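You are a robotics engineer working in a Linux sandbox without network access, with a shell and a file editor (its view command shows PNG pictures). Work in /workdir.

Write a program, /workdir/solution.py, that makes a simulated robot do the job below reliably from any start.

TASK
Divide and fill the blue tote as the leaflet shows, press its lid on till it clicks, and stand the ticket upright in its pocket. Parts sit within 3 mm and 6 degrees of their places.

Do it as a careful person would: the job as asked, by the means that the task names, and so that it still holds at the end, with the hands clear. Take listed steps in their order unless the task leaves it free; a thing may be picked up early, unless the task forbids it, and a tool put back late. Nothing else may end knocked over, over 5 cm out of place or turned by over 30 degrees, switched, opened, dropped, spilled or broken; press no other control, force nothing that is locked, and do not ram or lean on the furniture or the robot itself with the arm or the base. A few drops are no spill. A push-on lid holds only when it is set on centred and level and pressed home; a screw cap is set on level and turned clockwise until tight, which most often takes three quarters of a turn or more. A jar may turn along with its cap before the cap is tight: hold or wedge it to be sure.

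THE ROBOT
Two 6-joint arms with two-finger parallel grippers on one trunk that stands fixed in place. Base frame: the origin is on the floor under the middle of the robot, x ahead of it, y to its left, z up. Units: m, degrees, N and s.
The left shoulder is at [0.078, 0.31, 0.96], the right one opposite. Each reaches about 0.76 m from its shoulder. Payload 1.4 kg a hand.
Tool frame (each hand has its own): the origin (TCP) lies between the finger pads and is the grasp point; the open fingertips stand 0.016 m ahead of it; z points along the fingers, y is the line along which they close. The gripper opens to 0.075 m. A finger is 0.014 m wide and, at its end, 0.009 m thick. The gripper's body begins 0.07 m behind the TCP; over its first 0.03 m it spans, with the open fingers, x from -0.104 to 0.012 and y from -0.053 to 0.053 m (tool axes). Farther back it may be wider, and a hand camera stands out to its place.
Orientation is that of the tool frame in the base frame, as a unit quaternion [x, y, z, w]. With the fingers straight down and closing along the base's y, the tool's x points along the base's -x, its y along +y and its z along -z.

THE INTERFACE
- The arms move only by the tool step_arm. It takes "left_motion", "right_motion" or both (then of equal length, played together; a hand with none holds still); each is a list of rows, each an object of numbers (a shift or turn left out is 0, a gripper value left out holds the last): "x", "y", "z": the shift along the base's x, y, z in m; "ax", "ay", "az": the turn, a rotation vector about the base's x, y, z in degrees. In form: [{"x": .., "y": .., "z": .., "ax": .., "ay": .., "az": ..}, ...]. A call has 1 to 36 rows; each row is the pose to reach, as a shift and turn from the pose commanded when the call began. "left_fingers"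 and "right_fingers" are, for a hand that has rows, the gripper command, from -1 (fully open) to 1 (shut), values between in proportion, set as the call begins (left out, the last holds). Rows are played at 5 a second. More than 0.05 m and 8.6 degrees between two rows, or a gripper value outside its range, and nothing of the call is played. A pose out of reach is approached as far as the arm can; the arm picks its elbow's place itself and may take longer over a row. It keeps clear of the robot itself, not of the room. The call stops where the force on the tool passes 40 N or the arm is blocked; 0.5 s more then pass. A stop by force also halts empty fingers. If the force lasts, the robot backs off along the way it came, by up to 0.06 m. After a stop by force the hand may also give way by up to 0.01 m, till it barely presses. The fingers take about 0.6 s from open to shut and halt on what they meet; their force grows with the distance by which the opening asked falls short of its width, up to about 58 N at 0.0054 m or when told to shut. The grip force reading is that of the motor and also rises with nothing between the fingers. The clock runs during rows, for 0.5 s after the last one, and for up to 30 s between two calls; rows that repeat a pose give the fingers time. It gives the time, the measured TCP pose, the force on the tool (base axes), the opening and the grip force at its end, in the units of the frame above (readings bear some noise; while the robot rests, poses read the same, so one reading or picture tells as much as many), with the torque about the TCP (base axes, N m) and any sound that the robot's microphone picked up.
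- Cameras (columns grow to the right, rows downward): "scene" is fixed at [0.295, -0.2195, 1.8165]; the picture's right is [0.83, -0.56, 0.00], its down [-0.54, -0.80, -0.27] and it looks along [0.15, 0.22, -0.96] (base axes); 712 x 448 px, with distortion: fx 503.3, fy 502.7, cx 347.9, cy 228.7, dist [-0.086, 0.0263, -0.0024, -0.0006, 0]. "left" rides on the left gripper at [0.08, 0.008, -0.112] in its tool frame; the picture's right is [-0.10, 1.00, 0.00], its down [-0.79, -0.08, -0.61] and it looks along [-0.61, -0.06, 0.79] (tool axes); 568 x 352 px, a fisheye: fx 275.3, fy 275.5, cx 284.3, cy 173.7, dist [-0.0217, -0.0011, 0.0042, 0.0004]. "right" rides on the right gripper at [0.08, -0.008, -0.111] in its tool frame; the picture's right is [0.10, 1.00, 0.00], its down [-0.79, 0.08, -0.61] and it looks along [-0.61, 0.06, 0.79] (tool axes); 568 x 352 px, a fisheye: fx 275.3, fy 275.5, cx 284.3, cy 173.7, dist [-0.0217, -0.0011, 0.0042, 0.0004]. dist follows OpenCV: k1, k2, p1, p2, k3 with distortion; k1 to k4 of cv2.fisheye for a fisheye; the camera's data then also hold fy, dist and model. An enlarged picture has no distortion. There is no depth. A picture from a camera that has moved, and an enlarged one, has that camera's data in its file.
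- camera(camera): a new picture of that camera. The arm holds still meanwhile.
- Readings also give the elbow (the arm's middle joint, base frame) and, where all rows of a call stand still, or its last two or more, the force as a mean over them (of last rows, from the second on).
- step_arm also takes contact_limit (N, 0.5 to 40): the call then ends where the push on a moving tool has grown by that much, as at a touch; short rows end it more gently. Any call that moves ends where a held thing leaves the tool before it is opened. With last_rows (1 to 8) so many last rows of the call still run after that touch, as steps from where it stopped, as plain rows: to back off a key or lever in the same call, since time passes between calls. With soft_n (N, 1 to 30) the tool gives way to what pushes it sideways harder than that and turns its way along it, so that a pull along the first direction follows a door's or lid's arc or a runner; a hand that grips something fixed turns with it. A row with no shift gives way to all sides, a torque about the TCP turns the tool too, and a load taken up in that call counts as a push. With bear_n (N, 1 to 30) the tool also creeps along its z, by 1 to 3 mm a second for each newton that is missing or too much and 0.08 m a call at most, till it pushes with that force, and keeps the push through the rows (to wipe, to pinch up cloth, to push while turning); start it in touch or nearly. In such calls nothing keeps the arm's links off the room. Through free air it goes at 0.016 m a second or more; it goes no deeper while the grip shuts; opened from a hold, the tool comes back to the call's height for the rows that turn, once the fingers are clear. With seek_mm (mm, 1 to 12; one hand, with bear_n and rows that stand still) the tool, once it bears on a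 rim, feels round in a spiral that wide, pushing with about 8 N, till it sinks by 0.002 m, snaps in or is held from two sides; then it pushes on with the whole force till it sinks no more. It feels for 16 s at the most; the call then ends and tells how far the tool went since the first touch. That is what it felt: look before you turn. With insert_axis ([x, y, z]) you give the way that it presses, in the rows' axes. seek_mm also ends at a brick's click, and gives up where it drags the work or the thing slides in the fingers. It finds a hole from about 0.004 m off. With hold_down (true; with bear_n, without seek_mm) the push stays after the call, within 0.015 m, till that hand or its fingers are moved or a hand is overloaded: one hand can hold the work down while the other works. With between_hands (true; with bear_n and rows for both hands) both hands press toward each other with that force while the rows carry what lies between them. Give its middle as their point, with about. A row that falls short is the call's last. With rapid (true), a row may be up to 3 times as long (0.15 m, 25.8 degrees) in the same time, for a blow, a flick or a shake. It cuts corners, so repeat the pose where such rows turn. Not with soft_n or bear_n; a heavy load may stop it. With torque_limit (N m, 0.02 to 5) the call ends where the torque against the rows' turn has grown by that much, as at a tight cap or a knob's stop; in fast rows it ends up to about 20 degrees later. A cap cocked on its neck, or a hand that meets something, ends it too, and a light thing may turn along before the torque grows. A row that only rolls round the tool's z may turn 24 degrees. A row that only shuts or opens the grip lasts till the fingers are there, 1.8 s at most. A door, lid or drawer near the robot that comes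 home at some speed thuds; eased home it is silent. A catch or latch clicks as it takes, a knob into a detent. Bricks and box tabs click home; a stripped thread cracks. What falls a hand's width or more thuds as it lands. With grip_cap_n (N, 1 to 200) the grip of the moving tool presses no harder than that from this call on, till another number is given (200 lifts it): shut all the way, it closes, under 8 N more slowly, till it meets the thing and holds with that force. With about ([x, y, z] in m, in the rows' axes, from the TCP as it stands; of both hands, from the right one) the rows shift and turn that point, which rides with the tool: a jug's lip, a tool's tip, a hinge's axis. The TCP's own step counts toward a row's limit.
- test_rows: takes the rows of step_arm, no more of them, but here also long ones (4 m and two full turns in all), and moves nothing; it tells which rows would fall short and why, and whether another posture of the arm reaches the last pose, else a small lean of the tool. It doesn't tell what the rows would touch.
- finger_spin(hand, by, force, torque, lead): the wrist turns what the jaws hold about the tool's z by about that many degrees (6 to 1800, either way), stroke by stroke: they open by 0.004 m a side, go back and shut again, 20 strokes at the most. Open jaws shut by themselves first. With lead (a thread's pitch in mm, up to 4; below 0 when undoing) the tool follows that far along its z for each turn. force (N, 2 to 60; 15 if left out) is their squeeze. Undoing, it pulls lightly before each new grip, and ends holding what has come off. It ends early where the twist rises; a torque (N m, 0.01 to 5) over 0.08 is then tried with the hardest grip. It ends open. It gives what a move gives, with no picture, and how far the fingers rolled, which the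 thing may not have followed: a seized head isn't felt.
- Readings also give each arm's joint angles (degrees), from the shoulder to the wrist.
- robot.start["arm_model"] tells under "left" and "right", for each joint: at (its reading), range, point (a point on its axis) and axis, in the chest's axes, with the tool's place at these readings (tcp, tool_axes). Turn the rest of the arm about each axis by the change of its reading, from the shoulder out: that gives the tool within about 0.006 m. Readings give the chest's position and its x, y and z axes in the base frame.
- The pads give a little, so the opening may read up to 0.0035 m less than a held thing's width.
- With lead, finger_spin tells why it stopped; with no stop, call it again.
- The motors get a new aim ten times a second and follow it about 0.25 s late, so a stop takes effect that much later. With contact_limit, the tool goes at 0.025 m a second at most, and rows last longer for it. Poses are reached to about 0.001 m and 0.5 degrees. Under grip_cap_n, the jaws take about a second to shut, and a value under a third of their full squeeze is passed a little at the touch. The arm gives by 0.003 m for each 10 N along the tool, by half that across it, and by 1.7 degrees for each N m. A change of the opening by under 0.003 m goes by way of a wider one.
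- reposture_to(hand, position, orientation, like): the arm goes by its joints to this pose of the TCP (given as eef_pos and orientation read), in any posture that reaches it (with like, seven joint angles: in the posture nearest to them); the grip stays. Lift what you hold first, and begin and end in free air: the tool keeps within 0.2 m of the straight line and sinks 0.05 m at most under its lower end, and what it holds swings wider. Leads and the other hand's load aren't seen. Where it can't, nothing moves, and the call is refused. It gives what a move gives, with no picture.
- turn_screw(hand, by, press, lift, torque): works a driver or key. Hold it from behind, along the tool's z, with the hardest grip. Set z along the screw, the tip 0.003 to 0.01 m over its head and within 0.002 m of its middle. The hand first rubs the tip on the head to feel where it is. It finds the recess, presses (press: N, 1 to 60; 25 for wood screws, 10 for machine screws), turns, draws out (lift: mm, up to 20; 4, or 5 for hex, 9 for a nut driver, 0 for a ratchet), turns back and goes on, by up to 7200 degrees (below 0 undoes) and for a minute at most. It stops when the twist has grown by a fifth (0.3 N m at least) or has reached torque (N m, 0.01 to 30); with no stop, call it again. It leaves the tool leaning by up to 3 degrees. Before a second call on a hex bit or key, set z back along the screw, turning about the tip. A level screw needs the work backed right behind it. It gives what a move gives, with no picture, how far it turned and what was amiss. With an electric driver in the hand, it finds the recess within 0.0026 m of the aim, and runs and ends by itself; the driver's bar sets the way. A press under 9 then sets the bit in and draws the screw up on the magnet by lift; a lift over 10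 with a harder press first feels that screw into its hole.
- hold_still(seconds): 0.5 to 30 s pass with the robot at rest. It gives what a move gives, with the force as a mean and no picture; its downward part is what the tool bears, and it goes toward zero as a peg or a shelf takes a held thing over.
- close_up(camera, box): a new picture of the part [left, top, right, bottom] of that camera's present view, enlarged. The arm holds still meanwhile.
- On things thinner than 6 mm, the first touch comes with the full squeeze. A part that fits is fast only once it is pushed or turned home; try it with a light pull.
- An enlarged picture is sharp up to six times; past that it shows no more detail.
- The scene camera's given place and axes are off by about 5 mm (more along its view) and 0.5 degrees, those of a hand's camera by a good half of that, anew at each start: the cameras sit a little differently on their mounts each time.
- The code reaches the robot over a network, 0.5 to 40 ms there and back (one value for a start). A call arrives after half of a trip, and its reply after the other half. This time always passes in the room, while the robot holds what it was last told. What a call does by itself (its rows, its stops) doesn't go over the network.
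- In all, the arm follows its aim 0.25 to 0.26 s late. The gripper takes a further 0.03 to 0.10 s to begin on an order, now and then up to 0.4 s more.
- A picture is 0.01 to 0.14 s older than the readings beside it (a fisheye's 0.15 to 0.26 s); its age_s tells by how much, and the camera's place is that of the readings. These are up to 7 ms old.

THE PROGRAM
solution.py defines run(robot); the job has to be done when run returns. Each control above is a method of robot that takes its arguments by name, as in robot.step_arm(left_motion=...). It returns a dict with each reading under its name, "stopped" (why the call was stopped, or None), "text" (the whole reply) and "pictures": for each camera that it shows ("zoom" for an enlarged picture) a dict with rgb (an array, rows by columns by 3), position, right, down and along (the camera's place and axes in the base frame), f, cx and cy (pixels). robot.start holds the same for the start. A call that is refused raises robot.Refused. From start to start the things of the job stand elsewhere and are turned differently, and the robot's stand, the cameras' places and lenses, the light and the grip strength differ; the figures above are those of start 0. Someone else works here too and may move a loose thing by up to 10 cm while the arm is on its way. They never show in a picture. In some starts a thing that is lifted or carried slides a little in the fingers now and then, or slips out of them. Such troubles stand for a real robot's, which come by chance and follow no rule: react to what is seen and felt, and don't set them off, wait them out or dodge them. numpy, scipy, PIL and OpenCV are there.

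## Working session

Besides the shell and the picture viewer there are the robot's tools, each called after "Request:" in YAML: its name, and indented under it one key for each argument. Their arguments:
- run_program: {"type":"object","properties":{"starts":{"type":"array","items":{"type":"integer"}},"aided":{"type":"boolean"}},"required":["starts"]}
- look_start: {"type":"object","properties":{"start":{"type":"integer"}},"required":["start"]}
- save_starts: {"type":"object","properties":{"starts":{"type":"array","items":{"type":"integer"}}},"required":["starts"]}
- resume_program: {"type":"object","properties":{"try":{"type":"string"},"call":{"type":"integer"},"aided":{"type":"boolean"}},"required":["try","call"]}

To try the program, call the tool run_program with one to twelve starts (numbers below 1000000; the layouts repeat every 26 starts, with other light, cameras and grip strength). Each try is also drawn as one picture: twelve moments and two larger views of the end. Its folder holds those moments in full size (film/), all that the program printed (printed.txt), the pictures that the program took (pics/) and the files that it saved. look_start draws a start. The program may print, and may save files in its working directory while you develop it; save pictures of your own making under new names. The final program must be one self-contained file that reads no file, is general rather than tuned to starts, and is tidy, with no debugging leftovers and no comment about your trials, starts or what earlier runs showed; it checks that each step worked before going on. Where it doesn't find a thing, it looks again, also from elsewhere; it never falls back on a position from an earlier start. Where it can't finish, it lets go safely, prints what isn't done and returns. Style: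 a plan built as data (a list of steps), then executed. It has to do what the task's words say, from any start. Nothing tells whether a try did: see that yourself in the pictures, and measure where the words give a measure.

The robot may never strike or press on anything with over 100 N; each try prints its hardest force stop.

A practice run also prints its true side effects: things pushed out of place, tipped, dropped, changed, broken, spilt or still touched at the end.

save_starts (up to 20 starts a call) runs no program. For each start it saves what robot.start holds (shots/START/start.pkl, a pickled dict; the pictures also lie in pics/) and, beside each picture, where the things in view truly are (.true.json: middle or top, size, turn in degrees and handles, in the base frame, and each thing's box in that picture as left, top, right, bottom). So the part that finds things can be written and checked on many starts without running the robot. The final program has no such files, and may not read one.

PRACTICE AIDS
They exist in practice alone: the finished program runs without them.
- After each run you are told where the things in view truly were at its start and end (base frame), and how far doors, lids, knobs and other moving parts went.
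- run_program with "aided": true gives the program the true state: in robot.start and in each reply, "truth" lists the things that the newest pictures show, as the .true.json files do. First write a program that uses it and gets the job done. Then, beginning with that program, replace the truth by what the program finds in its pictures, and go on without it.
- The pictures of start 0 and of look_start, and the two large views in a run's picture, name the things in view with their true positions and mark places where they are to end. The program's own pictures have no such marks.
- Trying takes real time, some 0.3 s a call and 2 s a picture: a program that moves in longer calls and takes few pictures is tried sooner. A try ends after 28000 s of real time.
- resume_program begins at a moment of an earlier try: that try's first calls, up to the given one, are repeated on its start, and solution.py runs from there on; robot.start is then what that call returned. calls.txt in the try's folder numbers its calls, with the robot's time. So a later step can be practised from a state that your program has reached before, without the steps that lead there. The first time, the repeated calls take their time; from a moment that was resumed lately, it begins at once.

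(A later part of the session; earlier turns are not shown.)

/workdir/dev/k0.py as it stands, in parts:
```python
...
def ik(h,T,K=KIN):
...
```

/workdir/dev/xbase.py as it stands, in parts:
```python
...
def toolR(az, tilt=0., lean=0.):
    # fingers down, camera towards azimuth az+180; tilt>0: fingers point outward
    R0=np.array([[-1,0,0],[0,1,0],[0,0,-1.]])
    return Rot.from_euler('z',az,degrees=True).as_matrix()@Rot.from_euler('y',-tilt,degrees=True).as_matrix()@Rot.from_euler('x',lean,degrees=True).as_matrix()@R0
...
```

```bash
cd /workdir; cat dev/v0.py; cat dev/x5.py; cat /tmp/lay.py
```

```text
# measuring tools (development only)
import numpy as np, cv2, pickle, json
from scipy.spatial.transform import Rotation as Rot
from scipy.optimize import least_squares
def pose(R=np.eye(3),p=(0,0,0)):
    T=np.eye(4); T[:3,:3]=R; T[:3,3]=p; return T
def inv(T): return pose(T[:3,:3].T,-T[:3,:3].T@T[:3,3])
def tw(v): return pose(Rot.from_rotvec(v[3:]).as_matrix(),v[:3])
def untw(T): return np.r_[T[:3,3],Rot.from_matrix(T[:3,:3]).as_rotvec()]
def show(T): v=untw(T); return np.r_[np.round(v[:3]*1e3,2),np.round(np.degrees(v[3:]),2)]
def app(T,P): return P@T[:3,:3].T+T[:3,3]
def yawT(p,yaw): return pose(Rot.from_euler('z',yaw,degrees=True).as_matrix(),p)
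def camT(p):
    R=np.array([p['right'],p['down'],p['along']]).T; u,_,v=np.linalg.svd(R); return pose(u@v,p['position'])
def proj(p,X): return np.c_[p['cx']+p['f']*X[:,0]/X[:,2],p['cy']+p['f']*X[:,1]/X[:,2]]
def inside(B,P): return ((P[:,None]>B[None,:,0])&(P[:,None]<B[None,:,1])).all(2).any(1)
def edges(B,step=0.002):
    B=np.array(B,float); out=[]
    for b in B:
        for a in range(3):
            i,j=(a+1)%3,(a+2)%3; L=b[1,a]-b[0,a]
            if L<0.003: continue
            n=max(1,int((L-0.002)/step)); t=b[0,a]+0.001+(np.arange(n)+.5)*(L-0.002)/n
            for si in(0,1):
                for sj in(0,1):
                    P=np.zeros((n,3)); P[:,a]=t; P[:,i]=b[si,i]; P[:,j]=b[sj,j]
                    n1=np.eye(3)[i]*(2*si-1); n2=np.eye(3)[j]*(2*sj-1); e=1e-4
                    ok=~(inside(B,P+e*(n1+n2))|inside(B,P+e*(n1-n2))|inside(B,P+e*(n2-n1)))
                    for q in P[ok]: out.append(np.r_[q,np.eye(3)[a],n1,n2])
    return np.array(out)
def hidden(B,C,P):
    D=C-P; D=np.where(abs(D)<1e-12,1e-12,D)
    t0=(B[None,:,0]-P[:,None])/D[:,None]; t1=(B[None,:,1]-P[:,None])/D[:,None]
    lo=np.minimum(t0,t1).max(2); hi=np.maximum(t0,t1).min(2)
    return ((hi>np.maximum(lo,0))&(lo<1)).any(1)
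def box(x0,x1,y0,y1,z0,z1): return np.array([[x0,y0,z0],[x1,y1,z1]])*1e-3
def tote_boxes(L=66,W=57.5,H=44,t=3):
    return np.array([box(-L,L,-W,-W+t,0,H),box(-L,L,W-t,W,0,H),box(-L,-L+t,-W,W,0,H),box(L-t,L,-W,W,0,H),box(-L,L,-W,W,0,3),box(-37,37,-62.5,-W,0,22),box(-37,-33,-68,-W,0,22),box(33,37,-68,-W,0,22),box(-37,-27,-68,-65.5,0,22),box(27,37,-68,-65.5,0,22),box(-37,37,-68,-65.5,0,8),box(-37,37,-68,-W,0,3)])
def contour(E,C,r):
    P,d,n1,n2=E[:,:3],E[:,3:6],E[:,6:9],E[:,9:12]; V=C-P
    f1=(V*n1).sum(1)>0; f2=(V*n2).sum(1)>0; sil=f1^f2
    m=np.cross(d,V); m/=np.linalg.norm(m,axis=1)[:,None]; m*=np.sign((m*(n1+n2)).sum(1))[:,None]
    Q=P-r*(n1+n2)+r*np.where(sil[:,None],m,(n1+n2)/2**.5)
    return Q,m,sil,f1&f2
def profile(img,uv,n,R,wid=1):
    s=np.arange(-R,R+.01,.5); t=np.c_[-n[:,1],n[:,0]]; acc=0
    for k in range(-wid,wid+1):
        g=(uv[:,None]+s[None,:,None]*n[:,None]+k*t[:,None]).astype(np.float32)
        acc=acc+cv2.remap(img,g[...,0],g[...,1],cv2.INTER_CUBIC,borderMode=cv2.BORDER_REPLICATE)
    return s,acc/(2*wid+1)
def blueness(rgb):
    f=rgb.astype(np.float32); return np.clip((f[...,2]-np.maximum(f[...,0],f[...,1]))/(f[...,2]+15),0,1)
def measure(p,T,B,E,r,R,mode):
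    C=inv(T)[:3,3]; Q,m,sil,cre=contour(E,C,r)
    ok=(sil)&~hidden(B,C,E[:,:3]+2e-4*(E[:,6:9]+E[:,9:12]))
    if mode!='all': ok&=~hidden(B,C,Q+m*0.0015+(Q-C)*1.0)
    X=app(T,Q); uv=proj(p,X); ok&=(X[:,2]>0.02)&(uv>4).all(1)&(uv<563).all(1)
    idx=np.where(ok)[0]; Q,m,uv=Q[ok],m[ok],uv[ok]
    t=proj(p,app(T,Q+1e-4*E[ok,3:6]))-uv; n=np.c_[-t[:,1],t[:,0]]; n/=np.linalg.norm(n,axis=1)[:,None]
    n*=np.sign(((proj(p,app(T,Q+1e-4*m))-uv)*n).sum(1))[:,None]
    if mode=='mask':
        s,pr=profile(cv2.GaussianBlur((blueness(p['rgb'])>0.3).astype(np.float32),(0,0),1.5),uv,n,R); g=np.clip(-np.gradient(pr,axis=1),0,None); th=0.03
    else:
        s,pr=profile(cv2.GaussianBlur(p['rgb'].astype(np.float32),(0,0),0.7),uv,n,R); g=np.linalg.norm(np.gradient(pr,axis=1),axis=2); th=2
    k=np.argmax((g*np.exp(-.5*(s/R)**2))[:,1:-1],1)+1; i=np.arange(len(k)); a,b,c=g[i,k-1],g[i,k],g[i,k+1]
    off=s[k]+.5*np.clip(.5*(a-c)/np.minimum(a-2*b+c,-1e-9),-1,1); good=b>th
    return idx[good],(uv+off[:,None]*n)[good],n[good]
def fit(p,T,B,E,r=0.00085,stages=((60,'mask'),(40,'mask'),(20,'mask'),(8,'mask'),(3,'rgb'),(2,'rgb'))):
    for R,mode in stages:
        idx,uv,n=measure(p,T,B,E,r,R,mode if R>2 else 'all'); Q=contour(E[idx],inv(T)[:3,3],r)[0]
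        f=lambda v:((proj(p,app(T@tw(v),Q))-uv)*n).sum(1)
        w=np.r_[[1/.3]*3,[1/.01 if R>15 else 1/.5]*2,1/.5]
        o=least_squares(lambda v:np.r_[f(v),v*w*(R/4)],np.zeros(6),loss='soft_l1' if R>15 else 'cauchy',f_scale=R/8,x_scale=[1e-3]*3+[1e-2]*3)
        res=f(o.x); T=T@tw(o.x)
    return T,res
def draw(p,T,B,E,img=None,col=(0,255,255),k=1):
    if img is None: img=cv2.resize(p['rgb'][...,::-1],None,fx=k,fy=k,interpolation=cv2.INTER_CUBIC)
    ok=~hidden(B,inv(T)[:3,3],E[:,:3]+2e-4*(E[:,6:9]+E[:,9:12])); X=app(T,E[ok,:3])
    for u in proj(p,X[X[:,2]>0.01]): 
        u=np.round((u+.5)*k-.5).astype(int)
        if 0<=u[0]<img.shape[1] and 0<=u[1]<img.shape[0]: img[u[1],u[0]]=col
    return img
def zooms(run):
    log=pickle.load(open(run+'/log.pkl','rb')); return log,[(i,l[1]['camera'],l[2]['pictures']['zoom']) for i,l in enumerate(log) if l[0]=='close_up']
def truth(log,name):
    return [t for t in log[0][2]['truth'] if t['name']==name]
def tote_true(t): return yawT([*t['centre'][:2],0.743],t['yaw'])@pose(p=(0,0.0055,0))
def ortho(p,T,axis,val,ra,rb,s=8,gamma=0.7,grid=5):
    ax=[a for a in range(3) if a!=axis]; a=np.arange(ra[0],ra[1],1/s); b=np.arange(rb[1],rb[0],-1/s); A,Bb=np.meshgrid(a,b)
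    P=np.zeros((A.size,3)); P[:,axis]=val; P[:,ax[0]]=A.ravel(); P[:,ax[1]]=Bb.ravel()
    uv=proj(p,app(T,P*1e-3)).astype(np.float32).reshape(*A.shape,2)
    im=cv2.remap(p['rgb'][...,::-1].copy(),uv[...,0],uv[...,1],cv2.INTER_CUBIC).astype(float)
    if gamma=='b': g=im[...,0]; lo,hi=np.percentile(g,[1,99.5]); im=np.dstack([np.clip((g-lo)/(hi-lo),0,1)*255]*3).astype(np.uint8)
    else: im=(255*(im/255)**gamma).astype(np.uint8)
    for x in range(int(np.ceil(ra[0])),int(ra[1])):
        u=int(round((x-ra[0])*s)); cv2.line(im,(u,0),(u,8 if x%grid else 16),(0,255,255),1)
        if x%grid==0:
            cv2.putText(im,str(x),(u-8,28),0,0.35,(0,255,255),1)
            for y in range(int(np.ceil(rb[0])),int(rb[1])):
                if y%grid==0: cv2.circle(im,(u,int(round((rb[1]-y)*s))),1,(0,0,255),-1)
    for y in range(int(np.ceil(rb[0])),int(rb[1])):
        v=int(round((rb[1]-y)*s)); cv2.line(im,(0,v),(8 if y%grid else 16,v),(0,255,255),1)
        if y%grid==0: cv2.putText(im,str(y),(18,v+4),0,0.35,(0,255,255),1)
    return im
def main(x,robot):
    T={t['name']:t for t in robot.start['truth']}
    c=np.array(T['blue tote']['centre']); h='left'; yaw=T['blue tote']['yaw']
    def say(t,r): print(t,r['time'],r[h+'_eef_pos'],r[h+'_width'],r[h+'_grip_force'],r[h+'_ft_force'],r['stopped'],[k for k in r if 'sound' in k or 'heard' in k])
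    def shot(): x.call('close_up',camera=h,box=[130,0,438,260])
    x.go('right',[0.28,-0.35,1.0],toolR(0),astep=5)
    a=np.radians(yaw); c=c+0.0055*np.array([-np.sin(a),np.cos(a),0])
    def wall(yaw,z): a=np.radians(yaw); return np.array([c[0]+0.056*-np.sin(a),c[1]+0.056*np.cos(a),z])
    x.go(h,wall(yaw,0.88),toolR(yaw),astep=5,left_fingers=0)
    say('down',x.go(h,wall(yaw,0.785),toolR(yaw),step=0.02))
    say('shut',x.go(h,wall(yaw,0.785),toolR(yaw),hold=4,left_fingers=1)); shot()
    say('lift',x.go(h,wall(yaw,0.815),toolR(yaw),step=0.01)); shot()
    for y in np.linspace(yaw,-92,4)[1:]: r=x.go(h,wall(y,0.815),toolR(y),astep=4)
    say('turned',r); shot()
    c=c+[-0.03,0.045,0]
    x.go(h,wall(y,0.815),toolR(y),step=0.01)
    r=x.go(h,wall(y,0.77),toolR(y),step=0.005,contact_limit=6); say('set',r); print(r['text'][:300])
    x.cmd[h]=(np.array(r[h+'_eef_pos']),toolR(y))
    say('open',x.go(h,x.cmd[h][0],toolR(y),hold=3,left_fingers=0))
    say('up',x.go(h,wall(y,0.9),toolR(y))); print(x.cmd[h][0])
    d=[t for t in robot.start['truth'] if t['name']=='long divider'][0]; p=np.array(d['centre']); y=d['yaw']
    x.go(h,[p[0],p[1],0.88],toolR(y)); shot()
    say('down',x.go(h,[p[0],p[1],0.785],toolR(y),step=0.02)); shot()
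    say('shut',x.go(h,[p[0],p[1],0.785],toolR(y),hold=4,left_fingers=1)); shot()
    say('lift',x.go(h,[p[0],p[1],0.87],toolR(y),step=0.01)); shot()
    x.call('close_up',camera=h,box=[230,0,340,150])
    x.go('right',[0.36,-0.02,0.93],toolR(70,35),astep=5)
    x.go(h,[0.42,0.17,0.88],toolR(0),astep=5); shot(); x.call('close_up',camera='right',box=[184,50,384,250])
import json,pickle,numpy as np
for s in range(26):
    th={}
    allth=[]
    for c in ('scene','left','right'):
        for t in json.load(open(f'shots/{s}/pics/000_{c}.true.json'))['things']:
            k=(t['name'],tuple(t['centre']))
            if k not in th: th[k]=t
    d=pickle.load(open(f'shots/{s}/start.pkl','rb'))
    print('start',s,'cam',d['pictures']['scene']['position'],d['pictures']['scene']['f'],d['pictures']['scene']['rgb'].shape,d['pictures']['left']['f'],d['pictures']['left']['rgb'].shape,'L',d['left_eef_pos'],'R',d['right_eef_pos'],d['chest position'], len(th))
    names=sorted(set(k[0] for k in th))
    for n in names:
        l=[t for k,t in th.items() if k[0]==n]
        print('   ',n,l[0]['size'],l[0]['foot_top_z'],[(t['centre'][0],t['centre'][1])+((t['yaw'],) if t['size'][0]!=t['size'][1] else ()) for t in l])
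```

```bash
cd /workdir; python3 /tmp/lay.py > /tmp/lay.txt; head -60 /tmp/lay.txt; ls runs/010_start2 runs/010_start2/pics; cat runs/010_start2/printed.txt
```

```text
start 0 cam [ 0.295  -0.2195  1.8165] 503.3 (448, 712, 3) 275.3 (352, 568, 3) L [0.277, 0.447, 0.9642] R [0.3026, -0.1419, 1.0201] [-0.0005, -0.0002, 0.9607] 16
    anodised grip sleeve [0.036, 0.036, 0.06] [0.74, 0.8] [(0.596, -0.377), (0.396, 0.128), (0.445, -0.35)]
    batch ticket [0.064, 0.001, 0.044] [0.746, 0.79] [(0.439, 0.212, -76.0)]
    blacked spacer tube [0.025, 0.025, 0.06] [0.74, 0.8] [(0.526, 0.116), (0.527, -0.427), (0.522, -0.165)]
    blue tote [0.132, 0.126, 0.044] [0.743, 0.787] [(0.452, -0.001, 16.0)]
    grooved chrome ferrule [0.03, 0.03, 0.06] [0.74, 0.8] [(0.469, -0.13), (0.469, -0.22), (0.589, -0.254)]
    long divider [0.125, 0.003, 0.038] [0.746, 0.784] [(0.475, 0.221, -76.0), (0.512, 0.23, -76.0)]
    short divider [0.108, 0.003, 0.038] [0.746, 0.784] [(0.549, 0.238, -76.0), (0.586, 0.247, -76.0)]
    tote lid [0.139, 0.122, 0.054] [0.74, 0.794] [(0.653, -0.009, -92.0)]
start 1 cam [-0.0179 -0.3066  2.1019] 566.9 (448, 712, 3) 275.3 (352, 568, 3) L [0.2972, 0.1548, 0.966] R [0.2803, -0.4404, 1.0171] [-0.0008, 0.0004, 0.9604] 16
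    anodised grip sleeve [0.036, 0.036, 0.06] [0.74, 0.8] [(0.512, -0.033), (0.434, -0.234), (0.509, 0.126)]
    batch ticket [0.064, 0.001, 0.044] [0.746, 0.79] [(0.323, 0.406, -123.0)]
    blacked spacer tube [0.025, 0.025, 0.06] [0.74, 0.8] [(0.406, -0.161), (0.525, -0.192), (0.581, -0.136)]
    blue tote [0.132, 0.126, 0.044] [0.743, 0.787] [(0.347, 0.189, -6.0)]
    grooved chrome ferrule [0.03, 0.03, 0.06] [0.74, 0.8] [(0.496, -0.128), (0.552, 0.047), (0.591, -0.056)]
    long divider [0.125, 0.003, 0.038] [0.746, 0.784] [(0.355, 0.385, -123.0), (0.387, 0.364, -123.0)]
    short divider [0.108, 0.003, 0.038] [0.746, 0.784] [(0.418, 0.344, -123.0), (0.45, 0.323, -123.0)]
    tote lid [0.139, 0.122, 0.054] [0.74, 0.794] [(0.355, -0.038, 96.0)]
start 2 cam [-0.0695  0.5631  1.9273] 566.9 (448, 712, 3) 275.3 (352, 568, 3) L [0.2671, 0.0633, 0.9667] R [0.2955, -0.1565, 0.9948] [-0.0011, -0.0004, 0.9599] 16
    anodised grip sleeve [0.036, 0.036, 0.06] [0.74, 0.8] [(0.457, -0.172), (0.32, -0.211), (0.61, -0.228)]
    batch ticket [0.064, 0.001, 0.044] [0.746, 0.79] [(0.318, 0.269, -95.0)]
    blacked spacer tube [0.025, 0.025, 0.06] [0.74, 0.8] [(0.399, -0.188), (0.388, -0.099), (0.333, -0.132)]
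    blue tote [0.132, 0.126, 0.044] [0.743, 0.787] [(0.372, 0.063, -3.0)]
    grooved chrome ferrule [0.03, 0.03, 0.06] [0.74, 0.8] [(0.405, -0.358), (0.342, -0.367), (0.299, -0.285)]
    long divider [0.125, 0.003, 0.038] [0.746, 0.784] [(0.355, 0.266, -95.0), (0.393, 0.262, -95.0)]
    short divider [0.108, 0.003, 0.038] [0.746, 0.784] [(0.431, 0.258, -95.0), (0.469, 0.255, -95.0)]
    tote lid [0.139, 0.122, 0.054] [0.74, 0.794] [(0.543, 0.039, -178.0)]
start 3 cam [ 0.0414 -0.8882  1.7107] 566.9 (448, 712, 3) 275.3 (352, 568, 3) L [0.2633, 0.4655, 0.995] R [0.3151, -0.1083, 0.9657] [0.0011, -0.001, 0.9592] 16
    anodised grip sleeve [0.036, 0.036, 0.06] [0.74, 0.8] [(0.558, -0.295), (0.558, -0.088), (0.429, -0.189)]
    batch ticket [0.064, 0.001, 0.044] [0.746, 0.79] [(0.356, 0.251, -73.0)]
    blacked spacer tube [0.025, 0.025, 0.06] [0.74, 0.8] [(0.268, 0.073), (0.315, -0.099), (0.366, -0.234)]
    blue tote [0.132, 0.126, 0.044] [0.743, 0.787] [(0.38, 0.044, -92.0)]
    grooved chrome ferrule [0.03, 0.03, 0.06] [0.74, 0.8] [(0.333, -0.337), (0.316, -0.196), (0.521, 0.148)]
    long divider [0.125, 0.003, 0.038] [0.746, 0.784] [(0.393, 0.262, -73.0), (0.429, 0.273, -73.0)]
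    short divider [0.108, 0.003, 0.038] [0.746, 0.784] [(0.466, 0.284, -73.0), (0.502, 0.295, -73.0)]
    tote lid [0.139, 0.122, 0.054] [0.74, 0.794] [(0.551, 0.032, -88.0)]
start 4 cam [0.1273 0.1963 2.1493] 566.9 (448, 712, 3) 275.3 (352, 568, 3) L [0.3384, 0.204, 0.9658] R [0.2895, -0.4202, 0.9642] [-0.0002, 0.0008, 0.9603] 16
    anodised grip sleeve [0.036, 0.036, 0.06] [0.74, 0.8] [(0.593, -0.182), (0.456, -0.054), (0.525, -0.171)]
    batch ticket [0.064, 0.001, 0.044] [0.746, 0.79] [(0.364, 0.407, -100.0)]
    blacked spacer tube [0.025, 0.025, 0.06] [0.74, 0.8] [(0.321, -0.066), (0.573, -0.001), (0.39, -0.079)]
    blue tote [0.132, 0.126, 0.044] [0.743, 0.787] [(0.43, 0.152, 127.0)]
    grooved chrome ferrule [0.03, 0.03, 0.06] [0.74, 0.8] [(0.467, -0.273), (0.595, -0.066), (0.582, 0.243)]
    long divider [0.125, 0.003, 0.038] [0.746, 0.784] [(0.402, 0.4, -100.0), (0.439, 0.394, -100.0)]
    short divider [0.108, 0.003, 0.038] [0.746, 0.784] [(0.477, 0.387, -100.0), (0.514, 0.38, -100.0)]
    tote lid [0.139, 0.122, 0.054] [0.74, 0.794] [(0.61, 0.116, -79.0)]
start 5 cam [0.0265 0.957  1.68  ] 566.9 (448, 712, 3) 275.3 (352, 568, 3) L [0.3369, 0.3113, 0.9648] R [0.3072, -0.3798, 0.9634] [0.0008, 0.0002, 0.9596] 16
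    anodised grip sleeve [0.036, 0.036, 0.06] [0.74, 0.8] [(0.517, -0.199), (0.342, 0.264), (0.41, -0.129)]
    batch ticket [0.064, 0.001, 0.044] [0.746, 0.79] [(0.383, 0.4, -103.0)]
    blacked spacer tube [0.025, 0.025, 0.06] [0.74, 0.8] [(0.465, -0.029), (0.322, 0.177), (0.596, -0.111)]
    blue tote [0.132, 0.126, 0.044] [0.743, 0.787] [(0.427, 0.14, -90.0)]
    grooved chrome ferrule [0.03, 0.03, 0.06] [0.74, 0.8] [(0.397, -0.028), (0.568, -0.005), (0.478, -0.108)]
    long divider [0.125, 0.003, 0.038] [0.746, 0.784] [(0.42, 0.392, -103.0), (0.457, 0.383, -103.0)]
    short divider [0.108, 0.003, 0.038] [0.746, 0.784] [(0.494, 0.375, -103.0), (0.531, 0.366, -103.0)]
    tote lid [0.139, 0.122, 0.054] [0.74, 0.794] [(0.593, 0.116, -102.0)]
start 6 cam [-0.0051  0.8077  1.1747] 566.9 (448, 712, 3) 275.3 (352, 568, 3) L [0.2979, 0.1499, 0.99] R [0.3041, -0.1337, 0.9669] [-0.0011, 0.0002, 0.9603] 16
    anodised grip sleeve [0.036, 0.036, 0.06] [0.74, 0.8] [(0.395, -0.237), (0.624, -0.056), (0.357, -0.101)]
    batch ticket [0.064, 0.001, 0.044] [0.746, 0.79] [(0.34, 0.326, -85.0)]
    blacked spacer tube [0.025, 0.025, 0.06] [0.74, 0.8] [(0.373, 0.231), (0.499, -0.127), (0.485, -0.208)]
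    blue tote [0.132, 0.126, 0.044] [0.743, 0.787] [(0.388, 0.071, 92.0)]
    grooved chrome ferrule [0.03, 0.03, 0.06] [0.74, 0.8] [(0.417, -0.107), (0.37, -0.294), (0.61, 0.253)]
runs/010_start2:
calls.txt
film
film.png
log.pkl
pics
printed.txt
solution.py

runs/010_start2/pics:
000_left.json
000_left.png
000_right.json
000_right.png
000_scene.json
000_scene.png
006_zoom.json
006_zoom.png
008_zoom.json
008_zoom.png
013_zoom.json
013_zoom.png
020_zoom.json
020_zoom.png
023_zoom.json
023_zoom.png
025_zoom.json
025_zoom.png
027_zoom.json
027_zoom.png
028_zoom.json
028_zoom.png
032_zoom.json
032_zoom.png
033_zoom.json
033_zoom.png
down 4.4 [0.3781, 0.1219, 0.7913] 0.0381 0.1 [0.6, -1.9, 0.9] None []
shut 6.2 [0.3772, 0.1219, 0.79] 0.0021 53.3 [-2.7, 1.2, 2.9] None []
lift 7.3 [0.368, 0.1263, 0.8025] 0.0021 54.3 [-0.4, 0.1, -3.9] None []
turned 13.9 [0.4297, 0.0688, 0.8164] 0.0021 53.6 [2.7, -1.3, -0.9] None []
set 17.9 [0.4013, 0.1065, 0.7921] 0.0021 54.2 [-0.7, -0.8, 1.1] stopped in row 9 (left hand): the force on the tool changed by as much as was asked; the commanded pose now lies on the row's line, as far along as the tool got []
time: 17.9
left_eef_pos: [0.4013, 0.1065, 0.7921]
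left_orientation: [0.718, 0.696, 0.002, 0.011]
left_ft_force: [-0.7, -0.8, 1.1]
left_ft_torque: [-0.16, 0.13, -0.02]
left_width: 0.0021
left_grip_force: 54.2
left_joint angles: [34.9, 40.6, 0.0, 93.6, 44.5, 90.0, -56.9]
left_elbow: [0.2178, 0.1892, 1
open 19.6 [0.4015, 0.1067, 0.7921] 0.0369 0.1 [0.4, 0.0, -0.1] None []
up 20.8 [0.3946, 0.1117, 0.8928] 0.0369 0.1 [0.6, -1.0, -2.5] None []
[0.39825373 0.11153809 0.9       ]
down 23.9 [0.3576, 0.2664, 0.7914] 0.0369 0.0 [-0.5, -0.9, 1.9] None []
shut 25.8 [0.3579, 0.2662, 0.7898] 0.0015 54.3 [-0.4, -1.3, 2.2] None []
lift 28.2 [0.3526, 0.2666, 0.8653] 0.0015 53.4 [0.5, -0.1, -2.6] None []
```

View /workdir/start0/pics/000_scene.png

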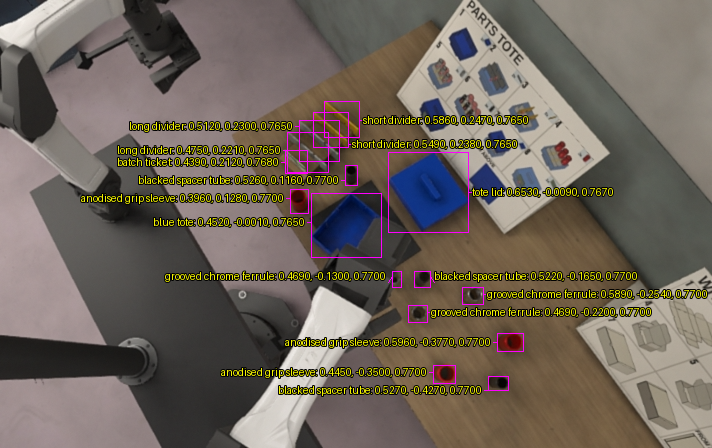

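```bash
cd /workdir; cat dev/mont.py; python3 dev/mont.py 4 420 runs/010_start2/pics/*zoom*.png 2>&1 | tail -3
```

```text
import sys,cv2,numpy as np
def mont(ims,cols=3,size=None,out='/tmp/m.png',labels=None):
    h=max(i.shape[0] for i in ims); w=max(i.shape[1] for i in ims)
    o=[]
    for k,i in enumerate(ims):
        c=np.zeros((h,w,3),np.uint8); c[:i.shape[0],:i.shape[1]]=i
        if size: c=cv2.resize(c,None,fx=size/w,fy=size/w,interpolation=cv2.INTER_AREA if size<w else cv2.INTER_CUBIC)
        if labels: cv2.putText(c,str(labels[k]),(4,16),0,0.55,(0,255,255),1)
        o.append(c)
    while len(o)%cols: o.append(o[0]*0)
    cv2.imwrite(out,np.vstack([np.hstack(o[i:i+cols]) for i in range(0,len(o),cols)]))
if __name__=='__main__':
    f=sys.argv[3:]
    mont([cv2.imread(x) for x in f],int(sys.argv[1]),int(sys.argv[2]) or None,labels=[x.split('/')[-1] for x in f])
```

View /tmp/m.png

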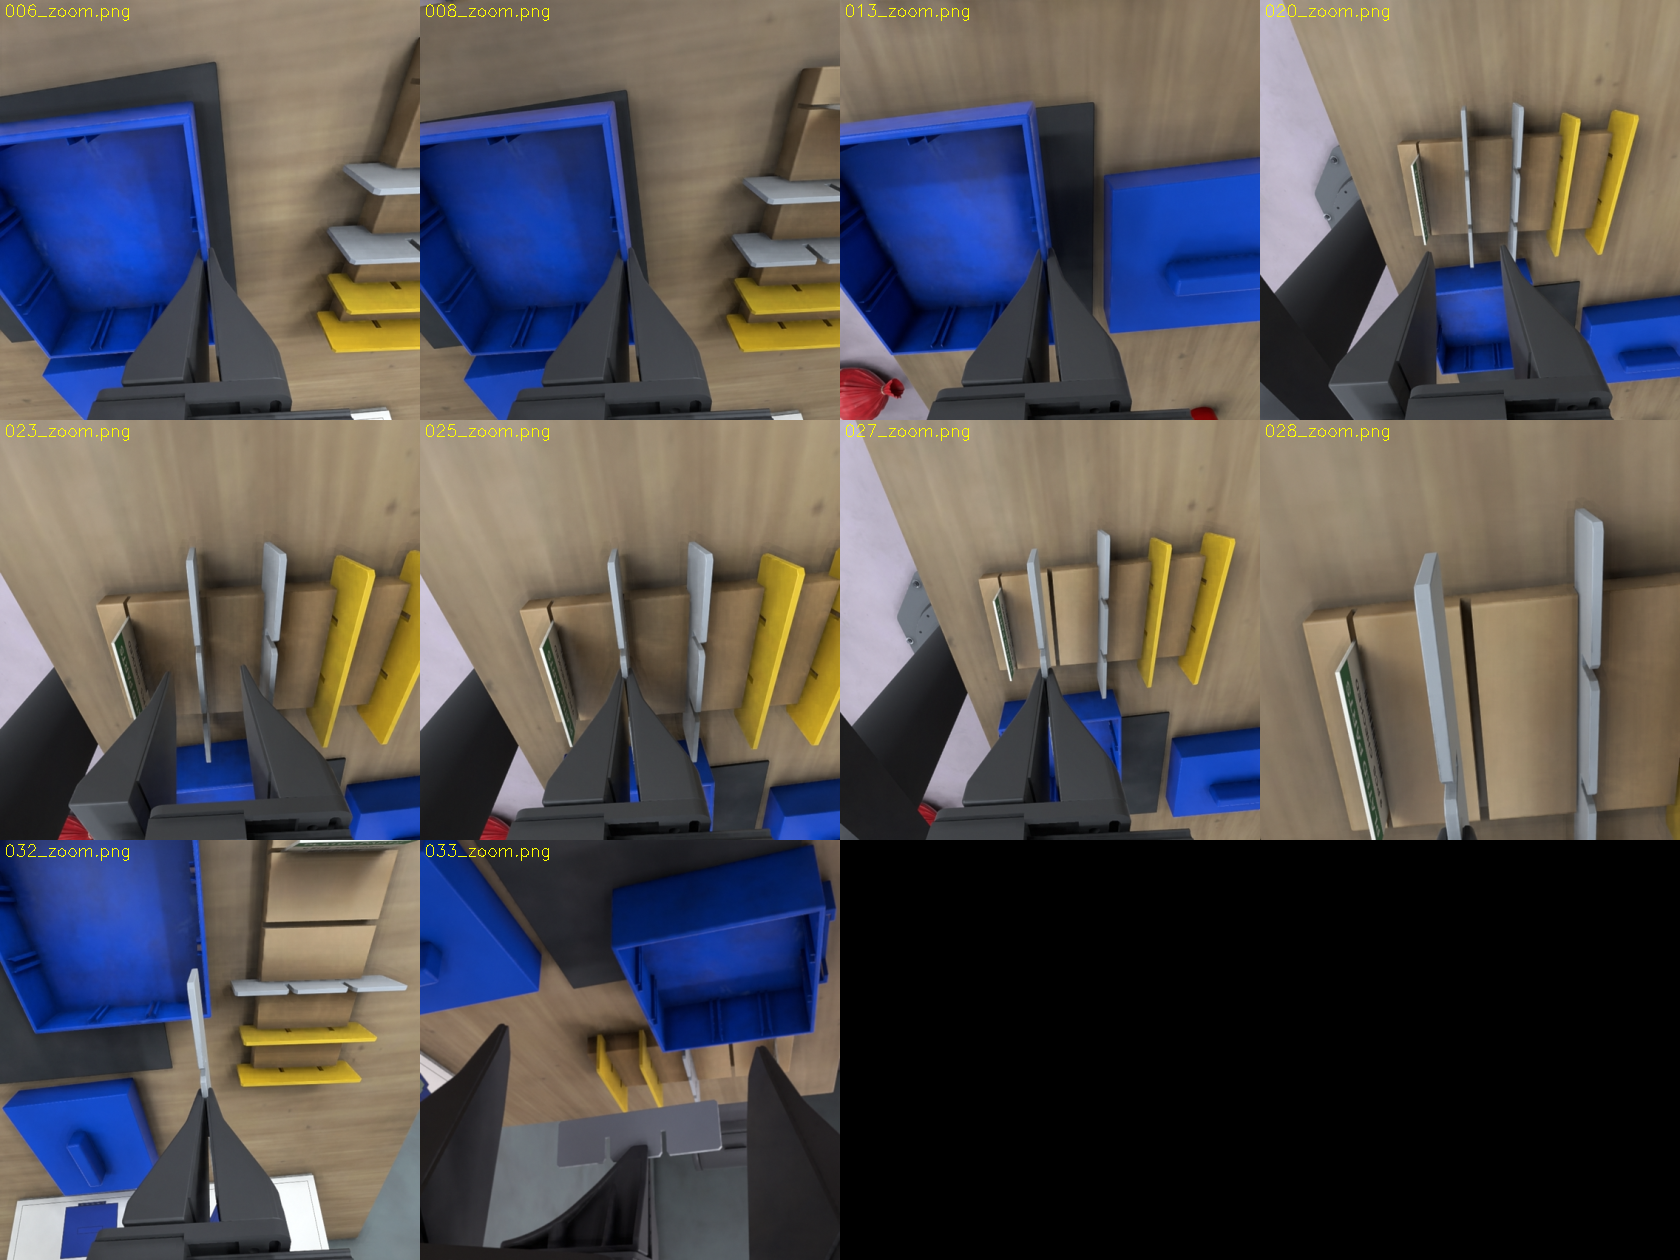

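```bash
cd /workdir; ls runs/005_start18/pics/*zoom*.png | wc -l; python3 dev/mont.py 7 260 runs/005_start18/pics/*zoom*.png; cat dev/t4.py | head -40
```

```text
35
from v0 import *; from k0 import *; from plot import *; from mont import mont
import sys
np.set_printoptions(suppress=True,linewidth=200,precision=2)
ims=[]
R=pickle.load(open(sys.argv[1]+'.pkl','rb')); h='left'
Tm=[inv(r['read'])@r['cam'] for r in R]; Tm=Tm[0]@tw(np.mean([untw(inv(Tm[0])@t) for t in Tm],0)); print(show(Tm))
qc=np.array([ik(h,r['cmd']) for r in R]);  q=np.array([r['q'] for r in R]); qt=np.array([ik(h,r['true']@inv(Tm)) for r in R])
for j in range(6):
    ims+=[plot([qc[:,j]-qc[0,j],q[:,j]-qc[0,j]],f'j{j} cmd(blue) read(green)'),plot([q[:,j]-qc[:,j]],'read-cmd'),plot([qt[:,j]-q[:,j]],'true-read')]
mont(ims,3)
for i in range(46): print(i,R[i]['t'],qc[i]-qc[0],q[i]-qc[0],(R[i]['read'][:3,3]-R[i]['cmd'][:3,3])*1e3)
```

View /tmp/m.png

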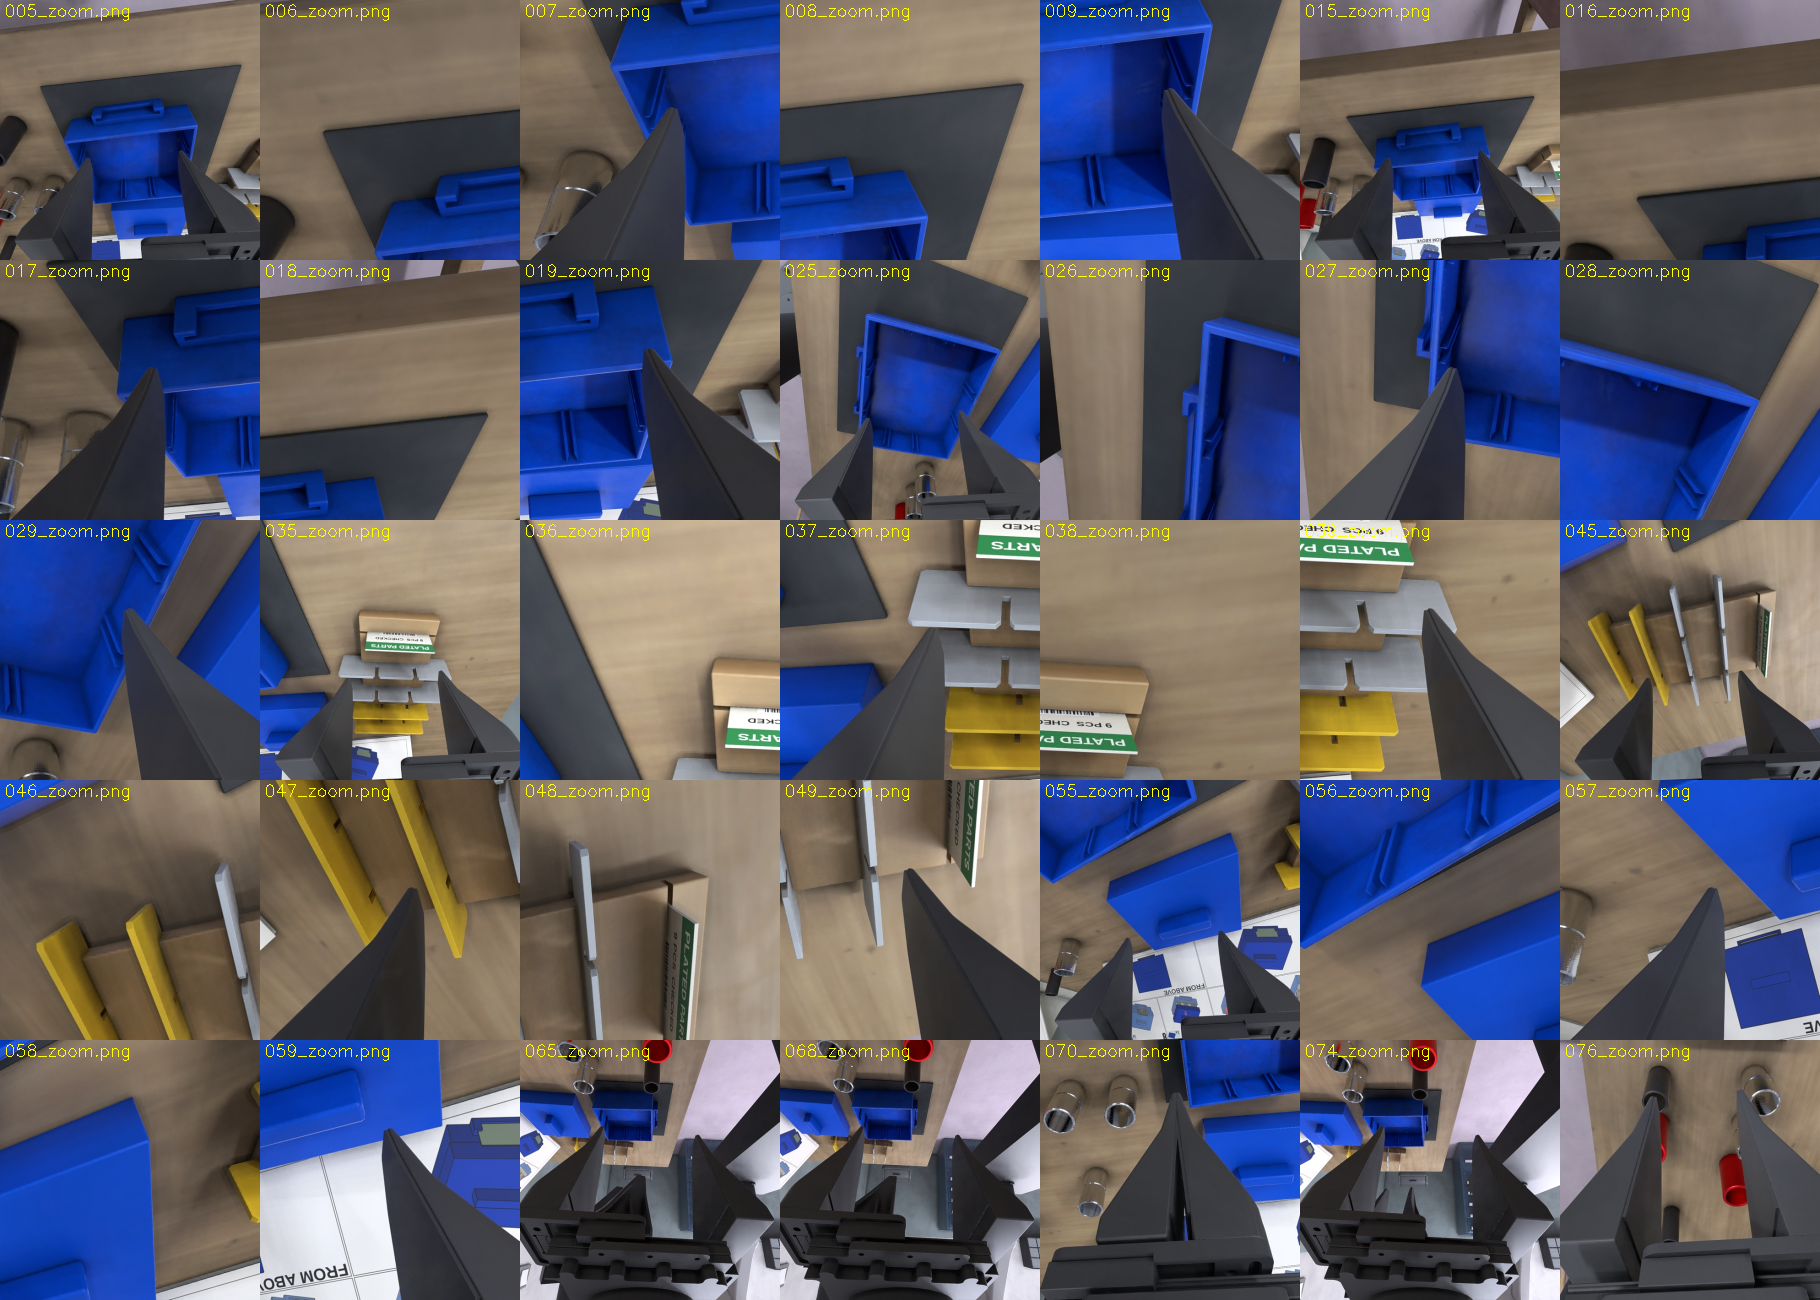

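```bash
cd /workdir; python3 dev/mont.py 3 568 runs/005_start18/pics/0{70,76,35}_zoom.png; cat shots/18/pics/000_scene.true.json | head -c 900; python3 - <<'E'
import pickle
d=pickle.load(open('/workdir/shots/18/start.pkl','rb'))
print(d.keys()); print(d['pictures']['left'].keys())
l=pickle.load(open('/workdir/runs/005_start18/log.pkl','rb'))
print([ (i,x[1]) for i,x in enumerate(l) if x[0]=='close_up'][:3]); z=[x for x in l if x[0]=='close_up'][0][2]; print(z.keys(), {k:v for k,v in z['pictures']['zoom'].items() if k!='rgb'}); print(z['text'][:600])
E
```

```text
{"time_s": 0.0, "things": [{"name": "blue tote", "centre": [0.382, 0.128, 0.765], "size": [0.132, 0.126, 0.044], "yaw": -88.0, "tilt": 0, "foot_top_z": [0.743, 0.787], "box": [286, 241, 345, 314]}, {"name": "long divider", "centre": [0.446, 0.329, 0.765], "size": [0.125, 0.003, 0.038], "yaw": -99.0, "tilt": 0, "foot_top_z": [0.746, 0.784], "box": [205, 300, 245, 324]}, {"name": "short divider", "centre": [0.521, 0.317, 0.765], "size": [0.108, 0.003, 0.038], "yaw": -99.0, "tilt": 0, "foot_top_z": [0.746, 0.784], "box": [194, 270, 236, 296]}, {"name": "long divider", "centre": [0.484, 0.323, 0.765], "size": [0.125, 0.003, 0.038], "yaw": -99.0, "tilt": 0, "foot_top_z": [0.746, 0.784], "box": [198, 282, 248, 311]}, {"name": "short divider", "centre": [0.559, 0.311, 0.765], "size": [0.108, 0.003, 0.038], "yaw": -99.0, "tilt": 0, "foot_top_z": [0.746, 0.784], "box": [187, 257, 230, 283]}, {"nadict_keys(['stopped', 'text', 'time', 'left_eef_pos', 'left_orientation', 'left_ft_force', 'left_ft_torque', 'left_width', 'left_grip_force', 'left_joint angles', 'left_elbow', 'right_eef_pos', 'right_orientation', 'right_ft_force', 'right_ft_torque', 'right_width', 'right_grip_force', 'right_joint angles', 'right_elbow', 'chest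 position', 'chest axes', 'pictures'])
dict_keys(['position', 'right', 'down', 'along', 'f', 'cx', 'cy', 'fy', 'dist', 'model', 'age_s', 'rgb'])
[(5, {'camera': 'left', 'box': [134, 0, 434, 250]}), (6, {'camera': 'left', 'box': [144, 0, 284, 120]}), (7, {'camera': 'left', 'box': [144, 100, 284, 220]})]
dict_keys(['stopped', 'text', '1.40 times; it has an f, cx and cy of its own', 'truth', 'pictures']) {'position': array([0.2326, 0.1328, 0.9303]), 'right': array([0.0961, 0.9954, 0.0037]), 'down': array([ 0.661 , -0.0666,  0.7474]), 'along': array([ 0.7442, -0.0694, -0.6644]), 'f': 385.1, 'cx': 284.6, 'cy': 386.4, 'age_s': 0.246}
1.40 times; it has an f, cx and cy of its own
```

View /tmp/m.png

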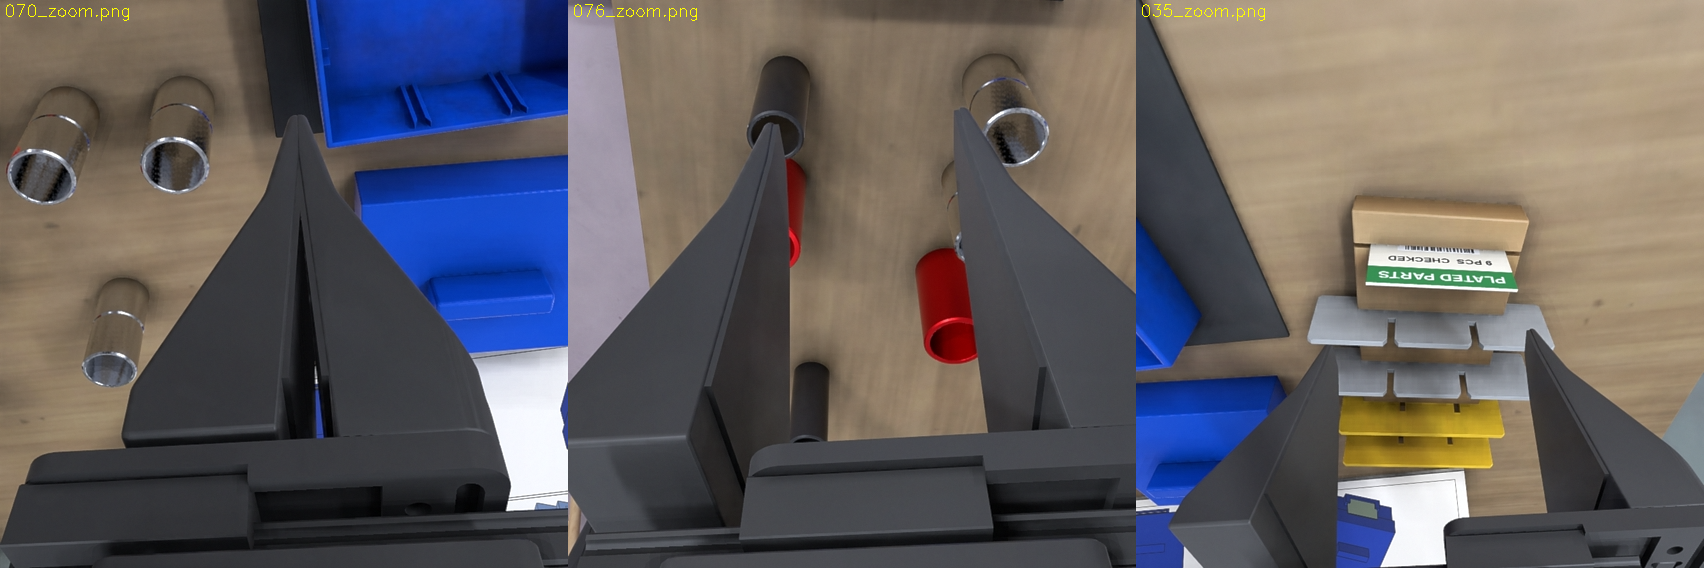

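```bash
cd /workdir/dev; cat > lay.py <<'E'
import json,numpy as np
def layout(s):
    th={}
    for c in ('scene','left','right'):
        for t in json.load(open(f'/workdir/shots/{s%26}/pics/000_{c}.true.json'))['things']: th[(t['name'],tuple(t['centre']))]=t
    out={}
    for (n,c),t in th.items(): out.setdefault(n,[]).append(t)
    return out
E
python3 - <<'E'
from lay import *; from k0 import *; from xbase import toolR
for s in range(26):
    L=layout(s); o=[]
    t=L['blue tote'][0]; d=np.array(t['centre'][:2])-[.06,.3]; d2=np.array(t['centre'][:2])-[.06,-.3]
    for n in('batch ticket','short divider'):
        for p in sorted(L[n],key=lambda p:p['centre'][0]):
            r=[]
            for f in(0,180):
                T=np.eye(4); T[:3,:3]=toolR(p['yaw']+f); T[:3,3]=[*p['centre'][:2],0.79]; q=ik('left',T); r.append('%5.0f%s'%(q[5],'!' if q[2]<15 else ' '))
            o.append(''.join(r))
    l=L['tote lid'][0]
    print('%2d tote r %.2f az %4.0f yaw %4.0f | right r %.2f az %3.0f | lid r %.2f %.2f yaw %4.0f |'%(s,np.hypot(*d),np.degrees(np.arctan2(d[1],d[0])),t['yaw'],np.hypot(*d2),np.degrees(np.arctan2(d2[1],d2[0])),np.hypot(l['centre'][0]-.06,l['centre'][1]-.3),np.hypot(l['centre'][0]-.06,l['centre'][1]+.3),l['yaw']),' |'.join(o))
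E
```

```text
 0 tote r 0.49 az  -38 yaw   16 | right r 0.49 az  37 | lid r 0.67 0.66 yaw  -92 |   -57   111  |  -64   106  |  -66!  105 
 1 tote r 0.31 az  -21 yaw   -6 | right r 0.57 az  60 | lid r 0.45 0.39 yaw   96 |  -139    30  | -124    45  | -121    49 
 2 tote r 0.39 az  -37 yaw   -3 | right r 0.48 az  49 | lid r 0.55 0.59 yaw -178 |   -78    82  |  -82    85  |  -83    85 
 3 tote r 0.41 az  -39 yaw  -92 | right r 0.47 az  47 | lid r 0.56 0.59 yaw  -88 |   -56   108  |  -65   103  |  -67   102 
 4 tote r 0.40 az  -22 yaw  127 | right r 0.58 az  51 | lid r 0.58 0.69 yaw  -79 |  -112    54  | -106    63  | -105    65 
 5 tote r 0.40 az  -24 yaw  -90 | right r 0.57 az  50 | lid r 0.56 0.68 yaw -102 |  -113    54  | -107    62  | -106    64 
 6 tote r 0.40 az  -35 yaw   92 | right r 0.50 az  49 | lid r 0.57 0.66 yaw  -90 |   -81    81  |  -84    83  |  -84    84 
 7 tote r 0.36 az  -46 yaw  -60 | right r 0.42 az  54 | lid r 0.49 0.61 yaw  -98 |   -72    88  |  -77    89  |  -79    89 
 8 tote r 0.30 az  -24 yaw  -68 | right r 0.55 az  60 | lid r 0.47 0.63 yaw  -98 |   -73    81  |  -79    84  |  -81    85 
 9 tote r 0.39 az  -18 yaw   61 | right r 0.61 az  52 | lid r 0.58 0.67 yaw  -93 |   -94    73  |  -93    77  |  -93    78!
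10 tote r 0.47 az  -27 yaw  -90 | right r 0.57 az  43 | lid r 0.60 0.73 yaw   79 |  -108    61  | -104    67! | -103!   68!
11 tote r 0.30 az  -31 yaw  -82 | right r 0.52 az  60 | lid r 0.45 0.66 yaw  -85 |   -86    74  |  -87    79  |  -88    80 
12 tote r 0.35 az  -32 yaw -164 | right r 0.51 az  54 | lid r 0.51 0.66 yaw  -88 |  -139    33  | -127    45  | -124    48 
13 tote r 0.40 az  -52 yaw   -6 | right r 0.37 az  50 | lid r 0.45 0.63 yaw    7 |   -72    90  |  -77    90  |  -78    90 
14 tote r 0.44 az  -45 yaw   89 | right r 0.43 az  43 | lid r 0.57 0.56 yaw  -90 |   -66    97  |  -72    95  |  -74    94 
15 tote r 0.40 az  -46 yaw   11 | right r 0.42 az  49 | lid r 0.51 0.55 yaw  -90 |  -102    63  |  -99    70  |  -98    71 
16 tote r 0.38 az  -36 yaw   60 | right r 0.48 az  51 | lid r 0.53 0.65 yaw   -1 |   -78    80  |  -82    83  |  -83    84 
17 tote r 0.43 az  -37 yaw  177 | right r 0.49 az  45 | lid r 0.60 0.64 yaw  -95 |   -41   129  |  -51   120  |  -54   117 
18 tote r 0.37 az  -28 yaw  -88 | right r 0.54 az  53 | lid r 0.52 0.67 yaw  -92 |   -97    68  |  -96    74  |  -95    75 
19 tote r 0.46 az  -46 yaw  121 | right r 0.42 az  41 | lid r 0.53 0.62 yaw  -93 |  -102    64  |  -99    70  |  -99    72 
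20 tote r 0.35 az  -30 yaw  116 | right r 0.52 az  55 | lid r 0.51 0.66 yaw  -91 |   -97    66  |  -95    72  |  -94    74 
21 tote r 0.41 az  -24 yaw  -72 | right r 0.58 az  49 | lid r 0.56 0.69 yaw  -89 |   -61   104  |  -68   101  |  -70   100 
22 tote r 0.45 az  -17 yaw   70 | right r 0.64 az  48 | lid r 0.61 0.76 yaw  -86 |   -82    84  |  -84    86  |  -85!   86 
23 tote r 0.44 az  -16 yaw  -93 | right r 0.64 az  48 | lid r 0.61 0.79 yaw  -92 |  -132    41  | -124    49! | -121!   51!
24 tote r 0.35 az  -18 yaw   19 | right r 0.59 az  56 | lid r 0.51 0.70 yaw  -87 |   -82    84  |  -84    86  |  -84    86 
25 tote r 0.42 az  -26 yaw   77 | right r 0.56 az  47 | lid r 0.58 0.69 yaw  -86 |   -49   121  |  -57!  115  |  -59!  113!
```

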